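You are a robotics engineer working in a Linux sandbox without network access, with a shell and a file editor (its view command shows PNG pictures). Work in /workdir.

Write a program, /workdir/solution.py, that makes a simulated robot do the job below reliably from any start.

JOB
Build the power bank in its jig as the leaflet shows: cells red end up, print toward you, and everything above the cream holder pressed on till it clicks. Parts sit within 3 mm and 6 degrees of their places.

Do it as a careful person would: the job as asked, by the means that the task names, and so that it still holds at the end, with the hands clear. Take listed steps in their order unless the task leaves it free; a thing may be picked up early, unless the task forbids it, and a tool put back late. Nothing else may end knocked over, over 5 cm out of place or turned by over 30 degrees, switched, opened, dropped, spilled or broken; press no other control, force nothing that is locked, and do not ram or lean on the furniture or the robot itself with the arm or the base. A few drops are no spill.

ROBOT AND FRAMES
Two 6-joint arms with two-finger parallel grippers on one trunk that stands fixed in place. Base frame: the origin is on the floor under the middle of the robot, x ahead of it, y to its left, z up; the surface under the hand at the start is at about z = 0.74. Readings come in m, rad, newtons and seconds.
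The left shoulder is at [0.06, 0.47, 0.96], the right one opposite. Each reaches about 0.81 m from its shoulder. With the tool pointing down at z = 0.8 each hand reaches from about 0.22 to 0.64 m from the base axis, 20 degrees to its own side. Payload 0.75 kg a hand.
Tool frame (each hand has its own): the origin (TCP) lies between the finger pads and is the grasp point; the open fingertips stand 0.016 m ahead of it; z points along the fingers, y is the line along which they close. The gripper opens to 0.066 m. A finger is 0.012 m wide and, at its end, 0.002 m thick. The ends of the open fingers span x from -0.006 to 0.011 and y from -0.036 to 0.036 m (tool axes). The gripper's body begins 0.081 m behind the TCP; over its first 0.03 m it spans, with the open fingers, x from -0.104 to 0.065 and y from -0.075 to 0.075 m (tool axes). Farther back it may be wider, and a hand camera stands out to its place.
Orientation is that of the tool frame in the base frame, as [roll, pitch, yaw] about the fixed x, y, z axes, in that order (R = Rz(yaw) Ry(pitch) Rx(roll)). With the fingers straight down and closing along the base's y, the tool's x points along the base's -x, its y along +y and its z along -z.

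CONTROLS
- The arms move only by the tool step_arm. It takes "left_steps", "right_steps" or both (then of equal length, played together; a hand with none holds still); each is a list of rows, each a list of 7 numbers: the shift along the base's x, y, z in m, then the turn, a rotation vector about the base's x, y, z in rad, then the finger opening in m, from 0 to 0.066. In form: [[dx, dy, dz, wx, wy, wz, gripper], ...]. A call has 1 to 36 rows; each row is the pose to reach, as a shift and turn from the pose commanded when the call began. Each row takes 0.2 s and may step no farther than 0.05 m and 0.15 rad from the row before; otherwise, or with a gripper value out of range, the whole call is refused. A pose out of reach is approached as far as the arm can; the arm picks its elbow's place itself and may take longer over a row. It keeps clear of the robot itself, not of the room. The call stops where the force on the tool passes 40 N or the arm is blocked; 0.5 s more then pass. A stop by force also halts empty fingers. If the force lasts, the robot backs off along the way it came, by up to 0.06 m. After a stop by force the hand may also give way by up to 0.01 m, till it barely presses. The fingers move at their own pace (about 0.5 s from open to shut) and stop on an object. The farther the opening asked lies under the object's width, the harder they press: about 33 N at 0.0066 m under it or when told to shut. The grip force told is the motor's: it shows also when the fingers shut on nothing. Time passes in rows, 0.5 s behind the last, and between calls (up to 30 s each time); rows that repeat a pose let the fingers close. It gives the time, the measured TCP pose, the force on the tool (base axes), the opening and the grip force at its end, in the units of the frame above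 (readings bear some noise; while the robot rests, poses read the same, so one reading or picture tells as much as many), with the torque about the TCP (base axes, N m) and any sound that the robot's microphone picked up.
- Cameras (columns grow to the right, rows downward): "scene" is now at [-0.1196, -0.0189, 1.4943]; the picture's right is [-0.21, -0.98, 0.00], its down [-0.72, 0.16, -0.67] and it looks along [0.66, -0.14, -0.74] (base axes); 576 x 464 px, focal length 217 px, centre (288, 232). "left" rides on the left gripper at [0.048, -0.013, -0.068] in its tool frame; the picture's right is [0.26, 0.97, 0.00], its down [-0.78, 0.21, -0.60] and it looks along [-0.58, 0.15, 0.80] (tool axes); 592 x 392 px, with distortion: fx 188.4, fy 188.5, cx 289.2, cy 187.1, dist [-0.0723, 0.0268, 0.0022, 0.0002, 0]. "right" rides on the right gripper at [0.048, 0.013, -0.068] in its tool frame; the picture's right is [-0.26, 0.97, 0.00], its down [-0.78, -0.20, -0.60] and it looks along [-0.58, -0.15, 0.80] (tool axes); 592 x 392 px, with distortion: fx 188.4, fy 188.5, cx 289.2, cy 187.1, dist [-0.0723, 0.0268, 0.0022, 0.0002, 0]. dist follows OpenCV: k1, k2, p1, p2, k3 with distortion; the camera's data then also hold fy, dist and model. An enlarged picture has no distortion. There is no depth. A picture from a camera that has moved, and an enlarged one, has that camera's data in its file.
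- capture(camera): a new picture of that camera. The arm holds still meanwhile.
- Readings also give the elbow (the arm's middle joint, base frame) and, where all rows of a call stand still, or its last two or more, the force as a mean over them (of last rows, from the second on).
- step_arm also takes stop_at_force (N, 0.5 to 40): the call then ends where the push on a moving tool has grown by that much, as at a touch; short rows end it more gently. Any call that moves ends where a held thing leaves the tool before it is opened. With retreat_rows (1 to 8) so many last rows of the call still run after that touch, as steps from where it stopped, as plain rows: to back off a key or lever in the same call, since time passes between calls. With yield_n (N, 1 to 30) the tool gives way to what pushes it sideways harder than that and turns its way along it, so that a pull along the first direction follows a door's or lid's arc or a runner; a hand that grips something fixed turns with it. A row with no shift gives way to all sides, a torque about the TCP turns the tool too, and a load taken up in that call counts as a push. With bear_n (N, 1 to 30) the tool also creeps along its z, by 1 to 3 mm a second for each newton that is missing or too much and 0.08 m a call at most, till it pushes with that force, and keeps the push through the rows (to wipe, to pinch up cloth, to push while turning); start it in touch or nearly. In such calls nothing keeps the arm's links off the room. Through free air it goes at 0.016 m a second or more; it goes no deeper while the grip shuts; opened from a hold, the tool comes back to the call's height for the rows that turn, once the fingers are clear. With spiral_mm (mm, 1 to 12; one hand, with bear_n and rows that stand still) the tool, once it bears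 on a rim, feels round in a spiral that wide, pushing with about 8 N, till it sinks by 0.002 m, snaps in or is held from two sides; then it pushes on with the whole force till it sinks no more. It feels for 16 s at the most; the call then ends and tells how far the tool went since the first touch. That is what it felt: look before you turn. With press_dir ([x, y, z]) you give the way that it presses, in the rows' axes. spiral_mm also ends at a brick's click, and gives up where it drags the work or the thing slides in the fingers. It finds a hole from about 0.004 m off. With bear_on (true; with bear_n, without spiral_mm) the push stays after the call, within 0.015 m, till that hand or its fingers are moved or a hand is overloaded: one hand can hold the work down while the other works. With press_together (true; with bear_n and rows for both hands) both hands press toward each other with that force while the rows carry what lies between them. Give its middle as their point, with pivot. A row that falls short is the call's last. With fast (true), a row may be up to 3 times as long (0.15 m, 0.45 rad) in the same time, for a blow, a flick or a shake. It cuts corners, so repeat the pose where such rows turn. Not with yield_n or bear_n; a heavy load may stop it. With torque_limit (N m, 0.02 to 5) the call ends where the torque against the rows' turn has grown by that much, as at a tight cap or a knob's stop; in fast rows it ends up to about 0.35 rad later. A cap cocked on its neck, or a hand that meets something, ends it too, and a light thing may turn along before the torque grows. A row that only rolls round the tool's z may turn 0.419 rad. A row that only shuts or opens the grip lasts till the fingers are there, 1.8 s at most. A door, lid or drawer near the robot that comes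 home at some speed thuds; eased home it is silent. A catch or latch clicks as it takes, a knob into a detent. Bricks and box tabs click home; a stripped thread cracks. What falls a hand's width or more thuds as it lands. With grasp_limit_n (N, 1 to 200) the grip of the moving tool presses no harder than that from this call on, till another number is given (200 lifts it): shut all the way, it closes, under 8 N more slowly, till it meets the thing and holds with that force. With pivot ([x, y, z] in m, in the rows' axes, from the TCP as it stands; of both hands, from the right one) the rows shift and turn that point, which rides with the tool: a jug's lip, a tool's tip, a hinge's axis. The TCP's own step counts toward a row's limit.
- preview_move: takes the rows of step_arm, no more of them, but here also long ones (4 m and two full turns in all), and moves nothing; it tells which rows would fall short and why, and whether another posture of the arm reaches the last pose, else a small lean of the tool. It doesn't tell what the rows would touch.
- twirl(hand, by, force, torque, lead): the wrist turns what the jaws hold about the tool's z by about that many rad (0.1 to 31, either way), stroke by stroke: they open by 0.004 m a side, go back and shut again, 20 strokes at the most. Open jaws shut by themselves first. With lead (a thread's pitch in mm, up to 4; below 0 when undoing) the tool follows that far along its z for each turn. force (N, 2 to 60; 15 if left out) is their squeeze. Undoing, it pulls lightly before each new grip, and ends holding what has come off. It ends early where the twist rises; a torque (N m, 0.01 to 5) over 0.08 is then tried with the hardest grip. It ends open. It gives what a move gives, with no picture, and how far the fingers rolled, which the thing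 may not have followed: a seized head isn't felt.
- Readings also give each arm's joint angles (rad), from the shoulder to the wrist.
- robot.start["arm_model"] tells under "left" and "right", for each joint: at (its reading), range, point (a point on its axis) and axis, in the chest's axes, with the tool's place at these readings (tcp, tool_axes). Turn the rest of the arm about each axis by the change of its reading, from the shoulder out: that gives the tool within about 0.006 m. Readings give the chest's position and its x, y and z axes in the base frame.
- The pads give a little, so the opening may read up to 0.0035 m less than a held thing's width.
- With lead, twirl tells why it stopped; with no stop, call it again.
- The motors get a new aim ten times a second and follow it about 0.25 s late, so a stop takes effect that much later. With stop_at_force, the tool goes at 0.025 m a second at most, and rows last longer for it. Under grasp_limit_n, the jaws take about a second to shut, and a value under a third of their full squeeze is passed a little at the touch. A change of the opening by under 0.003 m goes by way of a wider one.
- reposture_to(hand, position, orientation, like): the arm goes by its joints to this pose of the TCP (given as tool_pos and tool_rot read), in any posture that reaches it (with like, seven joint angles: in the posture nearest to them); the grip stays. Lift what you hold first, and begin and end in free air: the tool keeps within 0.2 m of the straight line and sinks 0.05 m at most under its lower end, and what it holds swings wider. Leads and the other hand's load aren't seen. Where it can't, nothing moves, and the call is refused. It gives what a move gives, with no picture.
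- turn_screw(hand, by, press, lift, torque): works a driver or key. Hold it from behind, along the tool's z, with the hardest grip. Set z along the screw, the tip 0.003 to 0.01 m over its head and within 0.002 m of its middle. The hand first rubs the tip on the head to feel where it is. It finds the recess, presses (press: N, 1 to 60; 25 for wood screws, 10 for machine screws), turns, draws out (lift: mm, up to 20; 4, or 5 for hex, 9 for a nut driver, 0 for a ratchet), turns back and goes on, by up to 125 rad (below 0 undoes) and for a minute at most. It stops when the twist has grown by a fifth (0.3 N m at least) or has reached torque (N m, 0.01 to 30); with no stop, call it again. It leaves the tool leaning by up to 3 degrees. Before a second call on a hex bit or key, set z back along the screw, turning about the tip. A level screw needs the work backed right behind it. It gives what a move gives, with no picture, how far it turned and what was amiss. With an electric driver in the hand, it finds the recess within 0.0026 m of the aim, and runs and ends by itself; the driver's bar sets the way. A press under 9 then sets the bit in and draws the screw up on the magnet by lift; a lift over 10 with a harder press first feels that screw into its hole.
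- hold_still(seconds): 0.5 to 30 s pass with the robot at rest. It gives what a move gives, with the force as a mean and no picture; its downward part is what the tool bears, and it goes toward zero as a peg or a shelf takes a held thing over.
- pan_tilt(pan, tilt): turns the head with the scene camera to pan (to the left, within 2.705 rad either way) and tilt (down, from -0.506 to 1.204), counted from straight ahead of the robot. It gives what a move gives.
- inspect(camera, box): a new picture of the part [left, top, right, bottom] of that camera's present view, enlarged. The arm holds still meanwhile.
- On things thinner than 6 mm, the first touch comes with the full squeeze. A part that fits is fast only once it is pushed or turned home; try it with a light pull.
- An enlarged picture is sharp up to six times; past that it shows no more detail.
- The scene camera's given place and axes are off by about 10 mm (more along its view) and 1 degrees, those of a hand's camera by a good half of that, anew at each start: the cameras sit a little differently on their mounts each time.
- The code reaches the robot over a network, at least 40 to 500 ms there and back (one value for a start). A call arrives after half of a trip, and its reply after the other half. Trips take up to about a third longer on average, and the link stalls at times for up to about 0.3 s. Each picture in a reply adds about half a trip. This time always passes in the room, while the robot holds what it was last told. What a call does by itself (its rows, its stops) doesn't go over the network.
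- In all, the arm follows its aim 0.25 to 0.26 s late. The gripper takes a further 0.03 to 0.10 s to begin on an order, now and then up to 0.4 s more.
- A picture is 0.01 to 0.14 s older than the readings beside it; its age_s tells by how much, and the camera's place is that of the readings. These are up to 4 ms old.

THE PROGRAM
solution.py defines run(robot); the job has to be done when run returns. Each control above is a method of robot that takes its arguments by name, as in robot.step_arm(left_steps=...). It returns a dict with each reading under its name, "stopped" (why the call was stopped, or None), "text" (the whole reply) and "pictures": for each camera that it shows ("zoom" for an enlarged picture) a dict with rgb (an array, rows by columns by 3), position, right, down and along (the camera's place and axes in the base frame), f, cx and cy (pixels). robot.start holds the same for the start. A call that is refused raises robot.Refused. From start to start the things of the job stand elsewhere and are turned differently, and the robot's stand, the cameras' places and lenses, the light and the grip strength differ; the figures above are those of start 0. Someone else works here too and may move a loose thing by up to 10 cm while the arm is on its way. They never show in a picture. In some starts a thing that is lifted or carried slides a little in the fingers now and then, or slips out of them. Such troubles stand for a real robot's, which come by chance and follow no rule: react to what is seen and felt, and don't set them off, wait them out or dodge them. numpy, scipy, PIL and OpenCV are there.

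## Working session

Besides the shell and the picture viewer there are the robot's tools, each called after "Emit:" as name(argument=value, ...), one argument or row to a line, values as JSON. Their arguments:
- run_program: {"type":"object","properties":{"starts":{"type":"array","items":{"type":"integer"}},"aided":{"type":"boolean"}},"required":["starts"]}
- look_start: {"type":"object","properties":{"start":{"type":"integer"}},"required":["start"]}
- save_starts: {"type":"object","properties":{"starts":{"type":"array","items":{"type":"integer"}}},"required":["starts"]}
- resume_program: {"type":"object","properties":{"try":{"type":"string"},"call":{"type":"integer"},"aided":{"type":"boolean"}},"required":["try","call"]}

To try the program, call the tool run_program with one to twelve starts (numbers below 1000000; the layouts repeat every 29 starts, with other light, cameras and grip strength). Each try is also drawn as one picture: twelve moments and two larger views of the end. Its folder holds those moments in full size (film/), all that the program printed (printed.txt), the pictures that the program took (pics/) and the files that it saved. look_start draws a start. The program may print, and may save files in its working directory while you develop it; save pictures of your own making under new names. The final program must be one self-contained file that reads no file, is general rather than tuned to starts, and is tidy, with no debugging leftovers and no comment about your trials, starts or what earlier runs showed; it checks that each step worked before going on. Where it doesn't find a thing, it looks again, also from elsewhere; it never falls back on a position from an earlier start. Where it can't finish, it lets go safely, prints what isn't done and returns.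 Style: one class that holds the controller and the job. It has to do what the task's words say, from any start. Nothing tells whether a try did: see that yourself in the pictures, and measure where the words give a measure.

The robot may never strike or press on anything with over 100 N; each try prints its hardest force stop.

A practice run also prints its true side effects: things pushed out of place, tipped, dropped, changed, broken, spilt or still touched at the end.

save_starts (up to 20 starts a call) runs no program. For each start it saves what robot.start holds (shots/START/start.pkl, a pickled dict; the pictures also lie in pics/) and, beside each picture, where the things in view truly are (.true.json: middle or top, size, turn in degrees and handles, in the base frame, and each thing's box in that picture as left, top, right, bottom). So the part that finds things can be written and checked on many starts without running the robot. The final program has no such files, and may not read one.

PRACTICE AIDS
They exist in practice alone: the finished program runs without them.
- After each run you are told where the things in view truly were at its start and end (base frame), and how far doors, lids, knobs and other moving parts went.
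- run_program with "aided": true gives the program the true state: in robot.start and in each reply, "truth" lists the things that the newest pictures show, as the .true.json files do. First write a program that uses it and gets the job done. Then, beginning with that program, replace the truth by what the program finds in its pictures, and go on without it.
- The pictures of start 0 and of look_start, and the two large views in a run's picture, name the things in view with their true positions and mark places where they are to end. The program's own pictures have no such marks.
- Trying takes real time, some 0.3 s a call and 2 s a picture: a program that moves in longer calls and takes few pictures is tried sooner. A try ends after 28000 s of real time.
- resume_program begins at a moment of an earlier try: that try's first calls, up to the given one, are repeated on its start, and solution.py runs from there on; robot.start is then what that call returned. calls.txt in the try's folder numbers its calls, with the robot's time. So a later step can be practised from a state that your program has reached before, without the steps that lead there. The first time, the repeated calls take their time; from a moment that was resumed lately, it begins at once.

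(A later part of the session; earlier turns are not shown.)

Emit:
run_program(
  starts=[486,487,488,489,490,492,467,469,470,476,491,468],
  aided=false,
)

```text
start 486: the program ran to its end; ended at 2088 s after 1349 calls; force stops 0; side effects: none; picture: runs/050_start486/film.png
truly, at the start (base frame, m): teal battery cell middle [0.394, 0.349, 0.772], turned -138.0 degrees; teal battery cell middle [0.396, 0.26, 0.772], turned -114.0 degrees; teal battery cell middle [0.356, 0.149, 0.772], turned -70.0 degrees; teal battery cell middle [0.363, -0.042, 0.749], turned -89.0 degrees; teal battery cell middle [0.709, 0.286, 0.78], turned -91.0 degrees; teal battery cell middle [0.513, 0.243, 0.78], turned -70.0 degrees; teal battery cell middle [0.516, 0.096, 0.78], turned 95.0 degrees; teal battery cell middle [0.466, 0.078, 0.78], turned 66.0 degrees; cream cell holder middle [0.608, 0.27, 0.763], turned -90.0 degrees; red contact rail middle [0.577, 0.356, 0.75], turned 171.0 degrees; red contact rail middle [0.676, 0.128, 0.754], turned -103.0 degrees; green charge board middle [0.526, -0.219, 0.76], turned 139.0 degrees; white charge display middle [0.534, 0.054, 0.756], turned -7.0 degrees; grey case shell middle [0.628, -0.235, 0.792], turned -90.0 degrees; black case lid middle [0.568, -0.491, 0.757], turned -109.0 degrees; white dust plug middle [0.414, -0.451, 0.758], turned -8.0 degrees
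truly, at the end (base frame, m): teal battery cell middle [0.601, -0.052, 0.784], turned 144.0 degrees; teal battery cell middle [0.601, -0.078, 0.784], turned -179.0 degrees; teal battery cell middle [0.645, -0.077, 0.784], turned -105.0 degrees; teal battery cell middle [0.645, -0.103, 0.784], turned 120.0 degrees; teal battery cell middle [0.645, -0.025, 0.784], turned 88.0 degrees; teal battery cell middle [0.601, -0.104, 0.784], turned 98.0 degrees; teal battery cell middle [0.601, -0.025, 0.784], turned 124.0 degrees; teal battery cell middle [0.645, -0.051, 0.784], turned 30.0 degrees; cream cell holder middle [0.623, -0.065, 0.812], turned -90.0 degrees; red contact rail middle [0.601, -0.065, 0.816], turned 90.0 degrees; red contact rail middle [0.645, -0.064, 0.816], turned -90.0 degrees; green charge board middle [0.623, -0.065, 0.827], turned -90.0 degrees; white charge display middle [0.623, -0.089, 0.832], turned -90.0 degrees; grey case shell middle [0.623, -0.065, 0.796], turned -90.0 degrees; black case lid middle [0.623, -0.064, 0.847], turned -90.0 degrees; orange button cap middle [0.623, -0.106, 0.842], turned -90.0 degrees
  leans 1293 [0.77 0.75 0.78] [ 0.6 -0.4  0.2  0.8  0.8 -0.1] [ 1.7 -0.3  0.7  0.6  4.3  0.2] [-0.2 -0.5  0.1  1.4 -0.8  0.2]
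  leans 1317 [0.87 0.7  0.73] [ 0.9 -0.4  0.2  1.3  1.2  0.2] [ 0.1 -0.4  0.   1.5 -0.9  0.8] [ 0.1 -0.5  0.2  1.4 -0.3  0.5]
ce!:57 ce!:25 ce!:25 ce:55 ce:29 ce:30 ce:33 ce:40 ce:70 ce:63 ce:62 ho:47 ra:43 ra:60 bo:64 di!:38 di!:19 di:83 sh:50 li:31 bu:64 pl:58 pl:69 pl!:20 pl:96 ch!:25 ch:6 owed 0 left 0 checked True
button 1326 0.89 [-0.   0.3  0.2  4.9  0.  -0. ]
calls 1328 pics 348 real 2863 s cpu 570

start 487: the program ran to its end; ended at 1590 s after 1176 calls; force stops 0; side effects: none; picture: runs/050_start487/film.png
truly, at the start (base frame, m): teal battery cell middle [0.469, 0.384, 0.772], turned 27.0 degrees; teal battery cell middle [0.448, 0.243, 0.78], turned 130.0 degrees; teal battery cell middle [0.275, 0.126, 0.772], turned 32.0 degrees; teal battery cell middle [0.355, 0.153, 0.772], turned -147.0 degrees; teal battery cell middle [0.513, 0.295, 0.78], turned -110.0 degrees; teal battery cell middle [0.679, 0.269, 0.78], turned -53.0 degrees; teal battery cell middle [0.513, 0.191, 0.78], turned -30.0 degrees; teal battery cell middle [0.513, 0.139, 0.78], turned 10.0 degrees; cream cell holder middle [0.608, 0.27, 0.763], turned -90.0 degrees; red contact rail middle [0.403, 0.294, 0.756], turned -169.0 degrees; red contact rail middle [0.357, 0.053, 0.75], turned 121.0 degrees; green charge board middle [0.413, -0.062, 0.76], turned 137.0 degrees; grey case shell middle [0.576, -0.201, 0.792], turned -25.0 degrees; black case lid middle [0.736, -0.374, 0.758], turned 174.0 degrees; orange button cap middle [0.352, -0.202, 0.747], turned -134.0 degrees; white dust plug middle [0.416, -0.254, 0.758], turned 26.0 degrees
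truly, at the end (base frame, m): teal battery cell middle [0.601, -0.052, 0.784], turned -116.0 degrees; teal battery cell middle [0.645, -0.078, 0.784], turned -94.0 degrees; teal battery cell middle [0.645, -0.025, 0.784], turned -35.0 degrees; teal battery cell middle [0.645, -0.052, 0.784], turned -146.0 degrees; teal battery cell middle [0.645, -0.104, 0.784], turned 5.0 degrees; teal battery cell middle [0.601, -0.104, 0.784], turned -179.0 degrees; teal battery cell middle [0.6, -0.026, 0.784], turned -67.0 degrees; teal battery cell middle [0.6, -0.078, 0.784], turned -125.0 degrees; cream cell holder middle [0.623, -0.065, 0.812], turned 90.0 degrees; red contact rail middle [0.645, -0.065, 0.816], turned -91.0 degrees; red contact rail middle [0.601, -0.065, 0.816], turned 91.0 degrees; green charge board middle [0.623, -0.065, 0.827], turned -90.0 degrees; white charge display middle [0.623, -0.089, 0.832], turned -86.0 degrees; grey case shell middle [0.623, -0.065, 0.796], turned -89.0 degrees; black case lid middle [0.623, -0.065, 0.847], turned -89.0 degrees; orange button cap middle [0.623, -0.107, 0.842], turned 78.0 degrees
  leans 1145 [0.7  0.78 0.78] [ 0.3 -0.5 -0.   1.1 -0.6  0.5] [ 0.1 -0.5  0.1  1.  -0.7  0.5] [ 0.1 -0.4  0.1  0.9  0.   0.1]
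ce:56 ce:29 ce:48 ce:26 ce:65 ce:51 ce:47 ce:49 ho:53 ra:56 ra:54 bo:66 di:83 sh:62 li:79 bu:41 pl:55 pl:56 pl:47 ch:63 owed 0 left 0 checked True
button 1153 0.85 [-0.   0.3 -0.   4.5  0.3 -0. ]
calls 1155 pics 285 real 2060 s cpu 252

start 488: the program ran to its end; ended at 1882 s after 1283 calls; force stops 0; side effects: none; picture: runs/050_start488/film.png
truly, at the start (base frame, m): teal battery cell middle [0.463, 0.348, 0.772], turned -41.0 degrees; teal battery cell middle [0.448, 0.243, 0.78], turned 130.0 degrees; teal battery cell middle [0.448, 0.191, 0.78], turned 170.0 degrees; teal battery cell middle [0.375, -0.025, 0.749], turned 92.0 degrees; teal battery cell middle [0.626, 0.388, 0.772], turned -112.0 degrees; teal battery cell middle [0.541, 0.252, 0.78], turned 175.0 degrees; teal battery cell middle [0.513, 0.191, 0.78], turned -30.0 degrees; teal battery cell middle [0.513, 0.139, 0.78], turned 10.0 degrees; cream cell holder middle [0.643, 0.29, 0.763], turned -163.0 degrees; red contact rail middle [0.613, 0.09, 0.754], turned 89.0 degrees; red contact rail middle [0.351, 0.273, 0.75], turned 55.0 degrees; green charge board middle [0.383, -0.256, 0.753], turned 3.0 degrees; white charge display middle [0.427, -0.216, 0.757], turned -42.0 degrees; grey case shell middle [0.608, -0.247, 0.792], turned 167.0 degrees; black case lid middle [0.66, -0.444, 0.759], turned -139.0 degrees; orange button cap middle [0.485, -0.328, 0.755], turned -82.0 degrees
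truly, at the end (base frame, m): teal battery cell middle [0.645, -0.052, 0.784], turned -177.0 degrees; teal battery cell middle [0.601, -0.026, 0.784], turned -178.0 degrees; teal battery cell middle [0.645, -0.104, 0.784], turned -44.0 degrees; teal battery cell middle [0.645, -0.026, 0.784], turned -81.0 degrees; teal battery cell middle [0.645, -0.078, 0.784], turned 110.0 degrees; teal battery cell middle [0.601, -0.053, 0.784], turned 61.0 degrees; teal battery cell middle [0.602, -0.078, 0.784], turned 140.0 degrees; teal battery cell middle [0.601, -0.104, 0.784], turned -21.0 degrees; cream cell holder middle [0.623, -0.065, 0.812], turned -90.0 degrees; red contact rail middle [0.645, -0.065, 0.816], turned -91.0 degrees; red contact rail middle [0.601, -0.065, 0.816], turned -89.0 degrees; green charge board middle [0.623, -0.065, 0.827], turned -89.0 degrees; white charge display middle [0.623, -0.089, 0.832], turned -88.0 degrees; grey case shell middle [0.623, -0.065, 0.796], turned -90.0 degrees; black case lid middle [0.623, -0.065, 0.845], turned -90.0 degrees; orange button cap middle [0.624, -0.107, 0.842], turned -123.0 degrees
  leans 1229 [0.81 0.8  0.78] [ 1.5 -0.4  0.7  1.4  3.5  0.4] [ 1.2 -0.7  0.6  1.9  2.1 -0.1] [-0.3 -0.7  0.   1.7 -0.5  0.3]
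  leans 1253 [0.89 0.76 0.79] [ 0.3 -0.3  0.   1.2 -0.7  1.1] [ 1.3 -0.4  0.4  1.2  2.4  0.7] [-0.2 -0.6 -0.   1.7 -0.4  0.6]
ce:74 ce:53 ce:55 ce:33 ce:65 ce:63 ce:73 ce:31 ho!:24 ho:47 ra:47 ra:63 bo:82 di:83 sh:55 li:55 bu:45 pl:51 pl:53 pl:116 ch!:26 ch:6 owed 0 left 0 checked True
button 1262 0.92 [-0.2  0.5  1.6  4.3 -0.9  0. ]
calls 1264 pics 306 real 2242 s cpu 275

start 489: the program ran to its end; ended at 2382 s after 1574 calls; force stops 0; side effects: none; picture: runs/050_start489/film.png
truly, at the start (base frame, m): teal battery cell middle [0.488, 0.35, 0.772], turned 10.0 degrees; teal battery cell middle [0.448, 0.243, 0.78], turned 130.0 degrees; teal battery cell middle [0.448, 0.191, 0.78], turned 170.0 degrees; teal battery cell middle [0.319, 0.082, 0.772], turned -43.0 degrees; teal battery cell middle [0.68, 0.333, 0.78], turned -8.0 degrees; teal battery cell middle [0.513, 0.243, 0.78], turned -70.0 degrees; teal battery cell middle [0.513, 0.191, 0.78], turned -30.0 degrees; teal battery cell middle [0.513, 0.139, 0.78], turned 10.0 degrees; cream cell holder middle [0.608, 0.27, 0.763], turned -90.0 degrees; red contact rail middle [0.406, 0.195, 0.754], turned -92.0 degrees; red contact rail middle [0.656, 0.083, 0.754], turned 70.0 degrees; green charge board middle [0.492, -0.049, 0.759], turned -90.0 degrees; white charge display middle [0.369, 0.042, 0.748], turned 51.0 degrees; grey case shell middle [0.427, -0.308, 0.792], turned -147.0 degrees; black case lid middle [0.607, -0.266, 0.759], turned -68.0 degrees; orange button cap middle [0.417, -0.133, 0.755], turned -32.0 degrees
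truly, at the end (base frame, m): teal battery cell middle [0.646, -0.103, 0.784], turned -111.0 degrees; teal battery cell middle [0.646, -0.051, 0.784], turned 9.0 degrees; teal battery cell middle [0.646, -0.077, 0.784], turned 55.0 degrees; teal battery cell middle [0.645, -0.025, 0.784], turned -141.0 degrees; teal battery cell middle [0.601, -0.077, 0.784], turned -171.0 degrees; teal battery cell middle [0.602, -0.103, 0.784], turned -6.0 degrees; teal battery cell middle [0.601, -0.025, 0.784], turned -72.0 degrees; cream cell holder middle [0.624, -0.065, 0.812], turned -90.0 degrees; red contact rail middle [0.602, -0.064, 0.816], turned -90.0 degrees; red contact rail middle [0.646, -0.064, 0.816], turned -91.0 degrees; green charge board middle [0.624, -0.064, 0.827], turned -91.0 degrees; white charge display middle [0.624, -0.088, 0.832], turned -88.0 degrees; grey case shell middle [0.624, -0.064, 0.796], turned -90.0 degrees; black case lid middle [0.624, -0.065, 0.847], turned -90.0 degrees; orange button cap middle [0.623, -0.106, 0.841], turned 22.0 degrees; white dust plug middle [0.624, -0.048, 0.844], turned -92.0 degrees
ce!:43 ce:31 ce:71 ce:72 ce:32 ce!:124 ce!:102 ce!:120 ce:36 ce:38 ce!:122 ce:28 ce:46 ho:46 ra:46 ra:69 bo:46 di:79 sh:50 li!:38 li:57 bu:50 pl:49 pl:97 owed 0 left 1 checked False
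button 1555 0.92 [-0.2  0.2 -1.   5.1 -0.8  0. ]
calls 1557 pics 355 real 2564 s cpu 309

start 490: the program ran to its end; ended at 1813 s after 1280 calls; force stops 0; side effects: none; picture: runs/050_start490/film.png
truly, at the start (base frame, m): teal battery cell middle [0.487, 0.369, 0.749], turned -5.0 degrees; teal battery cell middle [0.448, 0.243, 0.78], turned 130.0 degrees; teal battery cell middle [0.448, 0.191, 0.78], turned 170.0 degrees; teal battery cell middle [0.327, -0.014, 0.772], turned -160.0 degrees; teal battery cell middle [0.541, 0.348, 0.772], turned -73.0 degrees; teal battery cell middle [0.513, 0.243, 0.78], turned -70.0 degrees; teal battery cell middle [0.513, 0.191, 0.78], turned -30.0 degrees; teal battery cell middle [0.559, 0.1, 0.78], turned -47.0 degrees; cream cell holder middle [0.64, 0.275, 0.763], turned -131.0 degrees; red contact rail middle [0.425, -0.047, 0.754], turned -87.0 degrees; red contact rail middle [0.423, 0.067, 0.754], turned 36.0 degrees; green charge board middle [0.371, 0.2, 0.752], turned 96.0 degrees; white charge display middle [0.427, -0.361, 0.756], turned -85.0 degrees; grey case shell middle [0.487, -0.47, 0.792], turned 136.0 degrees; black case lid middle [0.632, -0.202, 0.759], turned 8.0 degrees; orange button cap middle [0.542, -0.146, 0.755], turned -174.0 degrees
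truly, at the end (base frame, m): teal battery cell middle [0.601, -0.104, 0.784], turned 69.0 degrees; teal battery cell middle [0.645, -0.052, 0.784], turned 27.0 degrees; teal battery cell middle [0.6, -0.026, 0.784], turned 135.0 degrees; teal battery cell middle [0.645, -0.026, 0.784], turned -170.0 degrees; teal battery cell middle [0.645, -0.078, 0.784], turned -160.0 degrees; teal battery cell middle [0.645, -0.104, 0.784], turned -174.0 degrees; teal battery cell middle [0.601, -0.052, 0.784], turned -97.0 degrees; teal battery cell middle [0.6, -0.078, 0.784], turned -117.0 degrees; cream cell holder middle [0.622, -0.065, 0.812], turned 90.0 degrees; red contact rail middle [0.644, -0.065, 0.816], turned -91.0 degrees; red contact rail middle [0.6, -0.065, 0.816], turned -90.0 degrees; green charge board middle [0.622, -0.065, 0.827], turned -90.0 degrees; white charge display middle [0.622, -0.089, 0.832], turned -90.0 degrees; grey case shell middle [0.622, -0.065, 0.796], turned -90.0 degrees; black case lid middle [0.622, -0.065, 0.845], turned -90.0 degrees; orange button cap middle [0.622, -0.107, 0.842], turned -127.0 degrees
  leans 1212 [0.79 0.79 0.72] [ 2.2 -0.4  1.1  1.2  6.   0.6] [-1.  -0.5  0.8  1.4 -3.6  0.4] [ 0.2 -0.3  0.1  1.1 -0.3  0.4]
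  leans 1247 [0.75 0.87 0.73] [ 0.1 -0.6  0.1  1.7 -0.5  0.7] [-0.  -0.5  0.1  1.7 -0.  -0.2] [ 0.3 -0.3  0.1  0.7 -0.2  0.2]
ce:58 ce:50 ce:52 ce:28 ce:49 ce:49 ce:44 ce:46 ho:50 ra:52 ra:64 bo:97 di:44 sh:52 li!:52 li:57 bu:43 pl:58 pl!:22 pl:72 pl:111 ch!:36 ch:6 owed 0 left 0 checked True
button 1256 0.88 [-0.1  0.3  1.4  4.7 -0.4 -0. ]
calls 1258 pics 315 real 2254 s cpu 285

start 492: the program ran to its end; ended at 1228 s after 670 calls; force stops 0; side effects: none; picture: runs/050_start492/film.png
truly, at the start (base frame, m): teal battery cell middle [0.474, 0.334, 0.78], turned 32.0 degrees; teal battery cell middle [0.448, 0.243, 0.78], turned 130.0 degrees; teal battery cell middle [0.298, 0.162, 0.772], turned 0.0 degrees; teal battery cell middle [0.344, -0.15, 0.772], turned 100.0 degrees; teal battery cell middle [0.531, 0.325, 0.78], turned 68.0 degrees; teal battery cell middle [0.513, 0.243, 0.78], turned -70.0 degrees; teal battery cell middle [0.513, 0.191, 0.78], turned -30.0 degrees; teal battery cell middle [0.619, 0.04, 0.78], turned -76.0 degrees; cream cell holder middle [0.608, 0.27, 0.763], turned -90.0 degrees; red contact rail middle [0.699, 0.2, 0.754], turned -107.0 degrees; red contact rail middle [0.615, 0.124, 0.754], turned -81.0 degrees; green charge board middle [0.5, -0.073, 0.759], turned -99.0 degrees; white charge display middle [0.519, -0.359, 0.756], turned 165.0 degrees; grey case shell middle [0.628, -0.235, 0.792], turned -90.0 degrees; black case lid middle [0.467, -0.487, 0.757], turned 146.0 degrees; orange button cap middle [0.41, -0.096, 0.755], turned -58.0 degrees
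truly, at the end (base frame, m): teal battery cell middle [0.646, -0.078, 0.784], turned -81.0 degrees; teal battery cell middle [0.602, -0.026, 0.784], turned -178.0 degrees; teal battery cell middle [0.646, -0.052, 0.784], turned -55.0 degrees; teal battery cell middle [0.646, -0.026, 0.784], turned 66.0 degrees; teal battery cell middle [0.646, -0.104, 0.784], turned -54.0 degrees; teal battery cell middle [0.603, -0.052, 0.784], turned -148.0 degrees; teal battery cell middle [0.602, -0.078, 0.784], turned -106.0 degrees; teal battery cell middle [0.602, -0.104, 0.784], turned 156.0 degrees; cream cell holder middle [0.624, -0.066, 0.812], turned 90.0 degrees; red contact rail middle [0.739, 0.181, 0.75], turned -108.0 degrees; red contact rail middle [0.602, -0.065, 0.816], turned -90.0 degrees; green charge board middle [0.5, -0.073, 0.759], turned -99.0 degrees; white charge display middle [0.519, -0.359, 0.756], turned 165.0 degrees; grey case shell middle [0.68, -0.301, 0.792], turned -87.0 degrees; black case lid middle [0.467, -0.487, 0.757], turned 146.0 degrees; orange button cap middle [0.41, -0.096, 0.755], turned -58.0 degrees
ce:62 ce:28 ce:50 ce:31 ce:48 ce:44 ce:47 ce:62 ho:45 ra!:16 ra!:18 ra:43 ra!:21 ra!:20 ra!:15 ra!:9 ra!:8 ra!:9 ra!:8 ra!:9 ra!:8 ra!:9 owed 0 left 9 checked False
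calls 666 pics 212 real 2205 s cpu 447

start 467: the program ran to its end; ended at 2412 s after 1467 calls; force stops 0; side effects: none; picture: runs/050_start467/film.png
truly, at the start (base frame, m): teal battery cell middle [0.491, 0.349, 0.772], turned 113.0 degrees; teal battery cell middle [0.448, 0.243, 0.78], turned 130.0 degrees; teal battery cell middle [0.385, 0.272, 0.772], turned 67.0 degrees; teal battery cell middle [0.362, 0.106, 0.772], turned -93.0 degrees; teal battery cell middle [0.549, 0.263, 0.78], turned 97.0 degrees; teal battery cell middle [0.513, 0.243, 0.78], turned -70.0 degrees; teal battery cell middle [0.513, 0.191, 0.78], turned -30.0 degrees; teal battery cell middle [0.534, 0.093, 0.78], turned -49.0 degrees; cream cell holder middle [0.608, 0.27, 0.763], turned -90.0 degrees; red contact rail middle [0.706, -0.143, 0.754], turned -73.0 degrees; red contact rail middle [0.513, -0.003, 0.754], turned 99.0 degrees; green charge board middle [0.384, -0.081, 0.753], turned -179.0 degrees; grey case shell middle [0.546, -0.214, 0.792], turned 28.0 degrees; black case lid middle [0.533, -0.493, 0.756], turned -89.0 degrees; orange button cap middle [0.377, -0.17, 0.747], turned -121.0 degrees; white dust plug middle [0.444, 0.018, 0.758], turned 37.0 degrees
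truly, at the end (base frame, m): teal battery cell middle [0.645, -0.104, 0.784], turned -42.0 degrees; teal battery cell middle [0.601, -0.025, 0.784], turned 56.0 degrees; teal battery cell middle [0.645, -0.078, 0.784], turned -48.0 degrees; teal battery cell middle [0.646, -0.026, 0.784], turned -148.0 degrees; teal battery cell middle [0.602, -0.052, 0.784], turned -10.0 degrees; teal battery cell middle [0.602, -0.077, 0.784], turned 171.0 degrees; teal battery cell middle [0.601, -0.103, 0.784], turned 110.0 degrees; cream cell holder middle [0.623, -0.064, 0.812], turned -91.0 degrees; green charge board middle [0.623, -0.064, 0.827], turned -91.0 degrees; white charge display middle [0.623, -0.088, 0.832], turned -93.0 degrees; grey case shell middle [0.623, -0.064, 0.796], turned -91.0 degrees; black case lid middle [0.623, -0.064, 0.845], turned -91.0 degrees; orange button cap middle [0.623, -0.106, 0.841], turned -45.0 degrees; white dust plug middle [0.624, -0.027, 0.842], turned 91.0 degrees; white dust plug middle [0.624, -0.048, 0.843], turned -88.0 degrees; white dust plug middle [0.623, -0.068, 0.842], turned 91.0 degrees
  leans 1379 [0.81 0.84 0.72] [ 1.2 -0.3  1.   1.2  5.7  0.1] [ 0.9 -0.4  0.4  1.3  1.8  0.2] [-0.7 -0.4  1.2  1.  -2.6  0.2]
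  leans 1429 [0.77 0.84 0.76] [ 0.1 -0.5 -0.   1.5 -0.6  0.2] [ 0.9 -0.3  0.4  1.2  1.7  0.2] [-0.  -0.5  0.1  1.1 -0.5  0. ]
ce:119 ce:33 ce:50 ce:34 ce:50 ce:65 ce:63 ce:60 ho:43 ra:67 ra!:35 ra!:24 ra!:20 ra!:20 ra:81 bo:82 di:49 sh:56 li:59 bu:40 pl!:21 pl:78 pl:85 pl:82 ch!:51 ch:6 owed 0 left 0 checked True
button 1438 0.87 [-0.   0.3  0.1  4.4 -0.2  0. ]
calls 1440 pics 357 real 2730 s cpu 376

start 469: the program ran to its end; ended at 2744 s after 1550 calls; force stops 0; side effects: none; picture: runs/050_start469/film.png
truly, at the start (base frame, m): teal battery cell middle [0.474, 0.35, 0.772], turned 130.0 degrees; teal battery cell middle [0.448, 0.243, 0.78], turned 130.0 degrees; teal battery cell middle [0.448, 0.191, 0.78], turned 170.0 degrees; teal battery cell middle [0.362, 0.122, 0.772], turned 93.0 degrees; teal battery cell middle [0.513, 0.295, 0.78], turned -110.0 degrees; teal battery cell middle [0.678, 0.276, 0.78], turned 30.0 degrees; teal battery cell middle [0.549, 0.155, 0.78], turned 148.0 degrees; teal battery cell middle [0.513, 0.139, 0.78], turned 10.0 degrees; cream cell holder middle [0.608, 0.27, 0.763], turned -90.0 degrees; red contact rail middle [0.723, 0.193, 0.754], turned 144.0 degrees; red contact rail middle [0.352, 0.176, 0.75], turned 152.0 degrees; green charge board middle [0.523, -0.039, 0.761], turned -2.0 degrees; white charge display middle [0.362, -0.379, 0.748], turned 66.0 degrees; grey case shell middle [0.556, -0.252, 0.792], turned -1.0 degrees; black case lid middle [0.671, -0.427, 0.759], turned -10.0 degrees; orange button cap middle [0.337, -0.078, 0.747], turned 68.0 degrees
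truly, at the end (base frame, m): teal battery cell middle [0.644, -0.103, 0.784], turned 2.0 degrees; teal battery cell middle [0.644, -0.078, 0.784], turned -23.0 degrees; teal battery cell middle [0.644, -0.052, 0.784], turned -40.0 degrees; teal battery cell middle [0.643, -0.026, 0.784], turned 63.0 degrees; teal battery cell middle [0.6, -0.026, 0.784], turned -149.0 degrees; teal battery cell middle [0.599, -0.104, 0.784], turned -165.0 degrees; teal battery cell middle [0.6, -0.078, 0.784], turned 18.0 degrees; cream cell holder middle [0.621, -0.065, 0.812], turned 90.0 degrees; red contact rail middle [0.643, -0.065, 0.816], turned 89.0 degrees; red contact rail middle [0.599, -0.065, 0.816], turned 90.0 degrees; green charge board middle [0.346, -0.005, 0.752], turned -41.0 degrees; grey case shell middle [0.621, -0.065, 0.796], turned -90.0 degrees; black case lid middle [0.351, 0.001, 0.767], turned -38.0 degrees; orange button cap middle [0.382, -0.027, 0.765], turned 40.0 degrees; white dust plug middle [0.336, 0.01, 0.763], turned -39.0 degrees; white dust plug middle [0.635, -0.064, 0.825], turned 87.0 degrees
ce:59 ce!:25 ce!:24 ce:52 ce:57 ce:28 ce:53 ce:53 ce:77 ce:52 ho!:33 ho:62 ra!:33 ra:49 ra!:26 ra:65 bo:64 di:70 sh:55 li:77 bu:66 pl:58 pl!:61 pl!:32 pl!:65 pl!:17 pl!:153 owed 1 left 3 checked False
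button 1526 0.41 [0. 0. 0. 0. 0. 0.]
calls 1528 pics 399 real 2745 s cpu 373

start 470: the program ran to its end; ended at 1698 s after 1169 calls; force stops 0; side effects: none; picture: runs/050_start470/film.png
truly, at the start (base frame, m): teal battery cell middle [0.582, 0.378, 0.772], turned 7.0 degrees; teal battery cell middle [0.448, 0.243, 0.78], turned 130.0 degrees; teal battery cell middle [0.448, 0.191, 0.78], turned 170.0 degrees; teal battery cell middle [0.329, 0.13, 0.772], turned -180.0 degrees; teal battery cell middle [0.694, 0.284, 0.78], turned 103.0 degrees; teal battery cell middle [0.513, 0.243, 0.78], turned -70.0 degrees; teal battery cell middle [0.513, 0.191, 0.78], turned -30.0 degrees; teal battery cell middle [0.556, 0.123, 0.78], turned -125.0 degrees; cream cell holder middle [0.608, 0.27, 0.763], turned -90.0 degrees; red contact rail middle [0.509, -0.099, 0.754], turned -68.0 degrees; red contact rail middle [0.616, 0.032, 0.754], turned 9.0 degrees; green charge board middle [0.375, 0.034, 0.752], turned 101.0 degrees; white charge display middle [0.517, -0.23, 0.756], turned -14.0 degrees; grey case shell middle [0.636, -0.186, 0.792], turned -173.0 degrees; black case lid middle [0.49, -0.493, 0.757], turned -62.0 degrees; orange button cap middle [0.302, -0.177, 0.747], turned 102.0 degrees
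truly, at the end (base frame, m): teal battery cell middle [0.644, -0.104, 0.784], turned -168.0 degrees; teal battery cell middle [0.644, -0.053, 0.784], turned 1.0 degrees; teal battery cell middle [0.645, -0.078, 0.784], turned 31.0 degrees; teal battery cell middle [0.644, -0.026, 0.784], turned 124.0 degrees; teal battery cell middle [0.601, -0.105, 0.784], turned -91.0 degrees; teal battery cell middle [0.6, -0.027, 0.784], turned -26.0 degrees; teal battery cell middle [0.601, -0.053, 0.784], turned 156.0 degrees; teal battery cell middle [0.601, -0.078, 0.784], turned 32.0 degrees; cream cell holder middle [0.623, -0.066, 0.812], turned 90.0 degrees; red contact rail middle [0.601, -0.066, 0.816], turned -90.0 degrees; green charge board middle [0.623, -0.065, 0.827], turned -90.0 degrees; white charge display middle [0.623, -0.089, 0.832], turned -90.0 degrees; grey case shell middle [0.623, -0.065, 0.796], turned -90.0 degrees; black case lid middle [0.623, -0.065, 0.845], turned -90.0 degrees; orange button cap middle [0.623, -0.107, 0.841], turned -2.0 degrees; white dust plug middle [0.623, -0.069, 0.842], turned 94.0 degrees
  leans 1096 [0.72 0.76 0.85] [ 1.1 -0.6  0.8  1.6  2.6  0.1] [ 1.3 -0.5  0.8  1.2  3.7  0.9] [-1.1 -0.5  0.4  1.7 -2.2 -0.4]
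  leans 1140 [0.86 0.83 0.79] [-0.1 -0.6  0.1  1.4 -1.6  0.3] [ 0.2 -0.5  0.   1.2 -1.1  0.9] [-0.6 -0.4  0.4  1.2 -1.1  0.3]
ce:71 ce:56 ce:57 ce:33 ce:52 ce:62 ce:50 ce:49 ho:51 ra:53 ra:71 bo:74 di:44 sh:67 li:63 bu:62 pl:35 pl:38 pl:47 ch!:45 ch:6 owed 0 left 0 checked True
button 1149 0.93 [-0.   0.3  0.3  4.7 -0.4  0. ]
calls 1151 pics 275 real 2166 s cpu 276

start 476: the program ran to its end; ended at 1829 s after 1235 calls; force stops 0; side effects: none; picture: runs/050_start476/film.png
truly, at the start (base frame, m): teal battery cell middle [0.391, 0.378, 0.772], turned -102.0 degrees; teal battery cell middle [0.448, 0.243, 0.78], turned 130.0 degrees; teal battery cell middle [0.372, 0.156, 0.749], turned -91.0 degrees; teal battery cell middle [0.347, -0.013, 0.772], turned -26.0 degrees; teal battery cell middle [0.573, 0.4, 0.772], turned 155.0 degrees; teal battery cell middle [0.714, 0.253, 0.78], turned -32.0 degrees; teal battery cell middle [0.513, 0.191, 0.78], turned -30.0 degrees; teal battery cell middle [0.541, 0.132, 0.78], turned -85.0 degrees; cream cell holder middle [0.641, 0.278, 0.763], turned 94.0 degrees; red contact rail middle [0.531, 0.052, 0.754], turned -71.0 degrees; red contact rail middle [0.409, 0.089, 0.754], turned 13.0 degrees; green charge board middle [0.506, -0.147, 0.759], turned 6.0 degrees; white charge display middle [0.702, -0.263, 0.756], turned -13.0 degrees; grey case shell middle [0.356, -0.347, 0.789], turned 141.0 degrees; black case lid middle [0.351, -0.185, 0.755], turned 143.0 degrees; white dust plug middle [0.477, -0.441, 0.758], turned 120.0 degrees
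truly, at the end (base frame, m): teal battery cell middle [0.645, -0.105, 0.784], turned 24.0 degrees; teal battery cell middle [0.601, -0.026, 0.784], turned 76.0 degrees; teal battery cell middle [0.645, -0.079, 0.784], turned -91.0 degrees; teal battery cell middle [0.644, -0.027, 0.784], turned -81.0 degrees; teal battery cell middle [0.601, -0.105, 0.784], turned 156.0 degrees; teal battery cell middle [0.601, -0.053, 0.784], turned 155.0 degrees; teal battery cell middle [0.601, -0.079, 0.784], turned 103.0 degrees; cream cell holder middle [0.622, -0.066, 0.812], turned -91.0 degrees; red contact rail middle [0.644, -0.066, 0.816], turned -92.0 degrees; red contact rail middle [0.6, -0.066, 0.816], turned -90.0 degrees; white charge display middle [0.622, -0.09, 0.832], turned -89.0 degrees; grey case shell middle [0.622, -0.066, 0.796], turned -90.0 degrees; black case lid middle [0.622, -0.066, 0.845], turned -90.0 degrees; orange button cap middle [0.622, -0.107, 0.842], turned 107.0 degrees; white dust plug middle [0.622, -0.069, 0.843], turned 91.0 degrees; white dust plug middle [0.623, -0.029, 0.842], turned -89.0 degrees
  leans 1181 [0.8  0.73 0.75] [ 0.1 -0.5  0.2  1.4  0.6 -0.2] [ 0.1 -0.5  0.3  1.3  0.6  0.5] [-1.3 -0.2  0.7  0.5 -5.1  0.2]
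  leans 1207 [0.86 0.87 0.8 ] [ 0.3 -0.5  0.2  1.7  0.6 -0.1] [ 0.3 -0.4  0.3  1.3  0.3  0.4] [ 0.2 -0.3  0.1  0.7 -0.3  0.1]
ce:55 ce:63 ce:40 ce:28 ce:48 ce:47 ce:48 ce:43 ho:42 ra:44 ra:62 bo:83 di:70 sh:51 li:68 bu!:15 bu!:23 bu!:29 bu!:69 bu:59 pl:41 pl:56 pl:36 ch!:27 ch:6 owed 0 left 0 checked True
button 1216 0.90 [-0.2  0.3  1.3  4.7 -0.8 -0. ]
calls 1218 pics 323 real 2228 s cpu 288

start 491: the program ran to its end; ended at 1939 s after 1361 calls; force stops 0; side effects: none; picture: runs/050_start491/film.png
truly, at the start (base frame, m): teal battery cell middle [0.43, 0.468, 0.749], turned 1.0 degrees; teal battery cell middle [0.448, 0.343, 0.78], turned 130.0 degrees; teal battery cell middle [0.448, 0.291, 0.78], turned 170.0 degrees; teal battery cell middle [0.396, 0.152, 0.772], turned 147.0 degrees; teal battery cell middle [0.605, 0.411, 0.78], turned 174.0 degrees; teal battery cell middle [0.555, 0.33, 0.78], turned -119.0 degrees; teal battery cell middle [0.513, 0.291, 0.78], turned -30.0 degrees; teal battery cell middle [0.699, 0.188, 0.78], turned -34.0 degrees; cream cell holder middle [0.684, 0.43, 0.756], turned 103.0 degrees; red contact rail middle [0.352, 0.394, 0.75], turned 161.0 degrees; red contact rail middle [0.35, 0.199, 0.75], turned 167.0 degrees; green charge board middle [0.364, 0.032, 0.751], turned 119.0 degrees; white charge display middle [0.39, -0.327, 0.748], turned -7.0 degrees; grey case shell middle [0.644, -0.201, 0.792], turned -50.0 degrees; black case lid middle [0.373, -0.165, 0.755], turned 82.0 degrees; orange button cap middle [0.499, -0.263, 0.755], turned 103.0 degrees
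truly, at the end (base frame, m): teal battery cell middle [0.645, 0.022, 0.784], turned -107.0 degrees; teal battery cell middle [0.645, 0.048, 0.784], turned 135.0 degrees; teal battery cell middle [0.601, -0.004, 0.784], turned 105.0 degrees; teal battery cell middle [0.645, -0.004, 0.784], turned 131.0 degrees; teal battery cell middle [0.601, 0.022, 0.784], turned 156.0 degrees; teal battery cell middle [0.601, 0.048, 0.784], turned -105.0 degrees; teal battery cell middle [0.645, 0.074, 0.784], turned -117.0 degrees; teal battery cell middle [0.601, 0.074, 0.784], turned -90.0 degrees; cream cell holder middle [0.623, 0.035, 0.812], turned 90.0 degrees; red contact rail middle [0.601, 0.035, 0.816], turned -90.0 degrees; red contact rail middle [0.645, 0.035, 0.816], turned -89.0 degrees; green charge board middle [0.623, 0.035, 0.827], turned -89.0 degrees; white charge display middle [0.623, 0.011, 0.832], turned -90.0 degrees; grey case shell middle [0.623, 0.035, 0.796], turned -90.0 degrees; black case lid middle [0.623, 0.035, 0.847], turned -90.0 degrees; orange button cap middle [0.624, -0.007, 0.842], turned 38.0 degrees
  leans 1310 [0.9  0.89 0.82] [ 0.4 -0.8 -0.2  2.   0.3 -0.4] [-1.3 -0.7  0.5  2.2 -3.4 -0.6] [-0.2 -0.6 -0.   1.7 -0.4 -0.3]
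  leans 1332 [0.83 0.76 0.76] [ 0.3 -0.6 -0.1  1.6 -0.1 -0.3] [-0.3 -0.7 -0.   1.8  0.  -1.1] [-0.5 -0.6  0.1  1.7 -0.6 -0.5]
ce:74 ce:30 ce:32 ce:31 ce:31 ce:27 ce:29 ce:49 ho:100 ra:24 ra:77 bo:154 di:25 sh:92 li:123 bu:67 pl:71 pl:93 pl:119 ch!:23 ch:6 owed 0 left 0 checked True
button 1341 0.93 [0.  0.4 0.4 4.5 0.4 0. ]
calls 1343 pics 363 real 2617 s cpu 417

start 468: the program ran to its end; ended at 1789 s after 1316 calls; force stops 3, the hardest at 40 N; side effects: none; picture: runs/050_start468/film.png
truly, at the start (base frame, m): teal battery cell middle [0.458, 0.326, 0.78], turned -139.0 degrees; teal battery cell middle [0.448, 0.243, 0.78], turned 130.0 degrees; teal battery cell middle [0.448, 0.191, 0.78], turned 170.0 degrees; teal battery cell middle [0.332, 0.131, 0.772], turned 120.0 degrees; teal battery cell middle [0.546, 0.315, 0.78], turned -75.0 degrees; teal battery cell middle [0.701, 0.275, 0.78], turned 11.0 degrees; teal battery cell middle [0.513, 0.191, 0.78], turned -30.0 degrees; teal battery cell middle [0.559, 0.136, 0.78], turned -28.0 degrees; cream cell holder middle [0.608, 0.27, 0.763], turned -90.0 degrees; red contact rail middle [0.511, 0.002, 0.754], turned 75.0 degrees; red contact rail middle [0.549, -0.014, 0.754], turned 90.0 degrees; green charge board middle [0.364, -0.071, 0.752], turned -98.0 degrees; white charge display middle [0.35, -0.263, 0.748], turned -1.0 degrees; grey case shell middle [0.583, -0.23, 0.792], turned -77.0 degrees; black case lid middle [0.495, -0.388, 0.759], turned -46.0 degrees; white dust plug middle [0.524, -0.113, 0.758], turned -32.0 degrees
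truly, at the end (base frame, m): teal battery cell middle [0.645, -0.051, 0.784], turned 93.0 degrees; teal battery cell middle [0.645, -0.077, 0.784], turned -12.0 degrees; teal battery cell middle [0.601, -0.025, 0.784], turned 106.0 degrees; teal battery cell middle [0.645, -0.025, 0.784], turned 59.0 degrees; teal battery cell middle [0.645, -0.103, 0.784], turned 136.0 degrees; teal battery cell middle [0.602, -0.103, 0.784], turned -147.0 degrees; teal battery cell middle [0.601, -0.052, 0.784], turned -135.0 degrees; cream cell holder middle [0.623, -0.064, 0.812], turned -90.0 degrees; red contact rail middle [0.645, -0.064, 0.816], turned 89.0 degrees; red contact rail middle [0.601, -0.064, 0.816], turned 90.0 degrees; green charge board middle [0.623, -0.064, 0.827], turned -90.0 degrees; white charge display middle [0.623, -0.088, 0.832], turned -90.0 degrees; grey case shell middle [0.623, -0.064, 0.796], turned -89.0 degrees; black case lid middle [0.623, -0.064, 0.845], turned -89.0 degrees; orange button cap middle [0.623, -0.106, 0.842], turned -37.0 degrees; white dust plug middle [0.623, -0.047, 0.842], turned 92.0 degrees
  leans 1243 [0.76 0.8  0.84] [ 0.8 -0.3  0.2  0.7  0.7  0.6] [-0.5 -0.1  0.5  0.2 -2.6  0.7] [ 0.1 -0.2  0.2  0.8  0.7  0.5]
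  leans 1274 [0.79 0.76 0.87] [ 0.8 -0.3  0.2  0.8  0.7  0.2] [-0.1 -0.3  0.1  0.8 -0.3  0.5] [-0.1 -0.3  0.3  1.3  0.4 -0.3]
ce:58 ce:55 ce:54 ce:33 ce:57 ce:63 ce:45 ce:50 ho:47 ra:67 ra!:16 ra:79 bo:68 di:41 sh:54 li:59 bu:38 pl:38 pl!:118 pl:32 pl!:45 pl:66 ch!:32 ch:6 owed 0 left 0 checked True
button 1283 0.92 [-0.2  0.3  1.2  4.5  0.6 -0. ]
calls 1285 pics 315 real 2290 s cpu 292
```

```bash
cd /workdir; echo ---- 492; awk '/^== rail/{p=1} p' runs/050_start492/log.txt | grep -v "stack \|vote\|  F \|scene \|right white\|left white" | cut -c1-170 | head -120
```

```text
---- 492
== rail [  0. -22.  57.] call 471 real 935 owed 0 try 0
   examined rail 1.55 [  -6.    29.8    6.1 1736.9  275.6   84.1] tilt 92
  chart [2.6 5.6]
  start 25.2 left [ 0.978 -0.233 16.656] 0.0088
   481 far 0.79/135 [1.6 0.4 0.5] [-29. -17. -10.] sd [0.7 0.3 0.7] [8. 5. 2.]
   483 near 0.81/129 [0.3 0.5 0.3] [-3. -1.  0.] sd [0.5 0.2 0.4] [6. 4. 2.]
Snag: the way leads out of reach.
== rail [  0. -22.  57.] call 487 real 1052 owed 1 try 1
   examined rail 1.58 [-2.  -2.2 -0.  39.5 15.7  7.5] tilt 92
  chart [2.6 5.6]
  start 22.3 SHOVE left [-124.179   -5.648    6.562 -161.179   -5.648    6.562] 0.0
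   496 shove 0.81/103 [0.6 1.6 0. ] [ 0. -9. -6.] sd [0.1 0.5 0.5] [15.  5.  6.]
   499 shoved  [ 3.6 -2.5  0.6] [-3. -0. -7.] 
Snag: the rail was hard to take and has been shoved aside.
== rail [  0. -22.  57.] call 505 real 1130 owed 1 try 2
   examined rail 1.48 [  6.6  -0.7  -0.2  10.9 -18.9 178.2] tilt 92
  chart [2.6 5.6]
  start 10.8 left [-40.     -1.732  16.7  ] 0.0088
   515 far 0.84/121 [0.9 0.1 0.3] [-40.   2.   9.] sd [1.  0.5 0.7] [8. 4. 2.]
   517 near 0.85/117 [ 0.2 -0.3 -0. ] [-0. -1. -1.] sd [0.7 0.4 0.4] [6. 3. 1.]
   519 at  [-0.6  0.7 -0.7] [-0.  3.  3.] 
   opening 7.3 for 8.8
   522 in hand 0.88/60 [-0.4  0.5 -0. ] [ -3.  11. -12.] sd [0.7 0.4 0.4] [10.  7.  2.]
  move left pass 7.2
   525 in hand 0.90/58 [ 0.4  0.1 -0.6] [-7.  5.  0.] sd [0.7 0.2 0.4] [8. 6. 3.]
   528 far 0.90/87 [ 2.3  0.8 -0.3] [ 13. -11.  10.] sd [0.7 0.3 0.6] [18. 11.  5.]
   530 near 0.92/82 [ 0.1  0.3 -0. ] [ 5.  1. -2.] sd [0.5 0.3 0.4] [16. 10.  4.]
   531 at  [1.  0.4 0.3] [1. 4. 0.] 
   opening 10.7 for 12.0
   535 in hand 0.89/80 [ 0.1  0.1 -0.6] [10. -6.  6.] sd [0.5 0.3 0.5] [17. 10.  4.]
  move right seat 2.1
   lowest 0.0 [1.9 1.9 1.9 2.2 2.5 2.8 3.1 3.4 3.8]
   540   thing 0.89/81 [-0.4  0.1  0.3] [ 2.  7. -3.] sd [0.3 0.3 0.5] [13.  5.  3.]
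  SOUND 545 heard snap
   peck 545 [0. 0.] 2.1 [-0.7 -1.3 13.4] [ 0.7 -0.1  0.9] [-3.  5.  0.] [-14.7, -5.3, 4.3]
   548   thing 0.83/99 [-0.3  0.1  0.6] [-0. -2.  0.] sd [0.4 0.3 0.6] [17.  5.  3.]
   seated 0.83 [-0.3  0.1  0.6 -0.3 -1.9  0.2]
== rail [ 0. 22. 57.] call 548 real 1231 owed 0 try 0
   examined rail 1.56 [ -0.1   0.1  -0.3 -14.5  13.    7.8] tilt 91
  chart [11.3 14.3]
  start 25.6 SHOVE left [-312.038   74.559    4.915 -282.385  101.123    4.915] 0.0
   558 shove 0.88/105 [-0.1 -0.3  0.3] [ 4. -0. -1.] sd [0.1 0.4 0.6] [11.  9.  5.]
   564 shoved  [-2.1  0.8  0.8] [ 1. -1.  4.] 
Snag: the rail was hard to take and has been shoved aside.
== rail [ 0. 22. 57.] call 569 real 1304 owed 1 try 1
   gone rail -0.31
   examined rail 1.53 [  0.7  -2.    5.3 114.4 -79.9   6.7] tilt 99
  chart [11.3 14.3]
  start 31.9 SHOVE left [-226.733   52.8      9.213 -221.169   92.221    9.213] 0.0
   581 shove 0.74/129 [-1.   1.9 -2. ] [-38.  38.   9.] sd [0.1 0.9 0.5] [11. 10.  7.]
   583 shoved  [ 1.1 -0.9  0.1] [ 3.  0. -0.] 
Snag: the rail was hard to take and has been shoved aside.
== rail [ 0. 22. 57.] call 589 real 1433 owed 1 try 2
   gone rail -0.29
   doubt rail 0.79 [-242.  124.    5.] rail 1.21
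   examined rail 1.30 [  0.3  -0.   -1.5 -54.1  14.1  -8.5] tilt 74
  chart [11.3 14.3]
  start inf
Snag: there is no way to take the rail.
== rail [ 0. 22. 57.] call 604 real 1559 owed 1 try 3
   examined rail 1.23 [  0.2   0.5  -0.5 -32.7  14.9  -1.4] tilt 72
  chart [11.3 14.3]
  start inf
Snag: there is no way to take the rail.
== rail [ 0. 22. 57.] call 613 real 1649 owed 1 try 4
   examined rail 1.17 [-0.2 -0.  -0.3 -5.1  3.7  1.9] tilt 72
  chart [11.3 14.3]
  start inf
Snag: there is no way to take the rail.
== rail [ 0. 22. 57.] call 621 real 1774 owed 1 try 5
   examined rail 1.29 [-0.1 -0.3 -0.2 13.3 -3.5  1.1] tilt 72
  chart [11.3 14.3]
  start inf
Snag: there is no way to take the rail.
== rail [ 0. 22. 57.] call 630 real 1911 owed 1 try 6
   examined rail 1.33 [ 0.1 -0.1  0.1  4.6 -2.9 -0.8] tilt 73
  chart [11.3 14.3]
  start inf
Snag: there is no way to take the rail.
== rail [ 0. 22. 57.] call 638 real 2009 owed 1 try 7
   examined rail 1.36 [ 0.4 -0.3  0.3 16.1 -7.4 -0.6] tilt 74
  chart [11.3 14.3]
  start inf
Snag: there is no way to take the rail.
== rail [ 0. 22. 57.] call 647 real 2095 owed 1 try 8
   examined rail 1.23 [ -0.1   0.4   0.3 -13.7   1.5  -3.7] tilt 73
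  chart [11.3 14.3]
  start inf
Snag: there is no way to take the rail.
== rail [ 0. 22. 57.] call 655 real 2152 owed 1 try 9
   examined rail 1.38 [  0.3  -1.    0.1  23.8 -10.9   2.3] tilt 74
  chart [11.3 14.3]
  start inf
Snag: there is no way to take the rail.
Not done: no rail, board, display, shell, lid, button, plug, plug, plug in place.
ce:62 ce:28 ce:50 ce:31 ce:48 ce:44 ce:47 ce:62 ho:45 ra!:16 ra!:18 ra:43 ra!:21 ra!:20 ra!:15 ra!:9 ra!:8 ra!:9 ra!:8 ra!:9 ra!:8 ra!:9 owed 0 left 9 checked False
calls 666 pics 212 real 2205 s cpu 447
```

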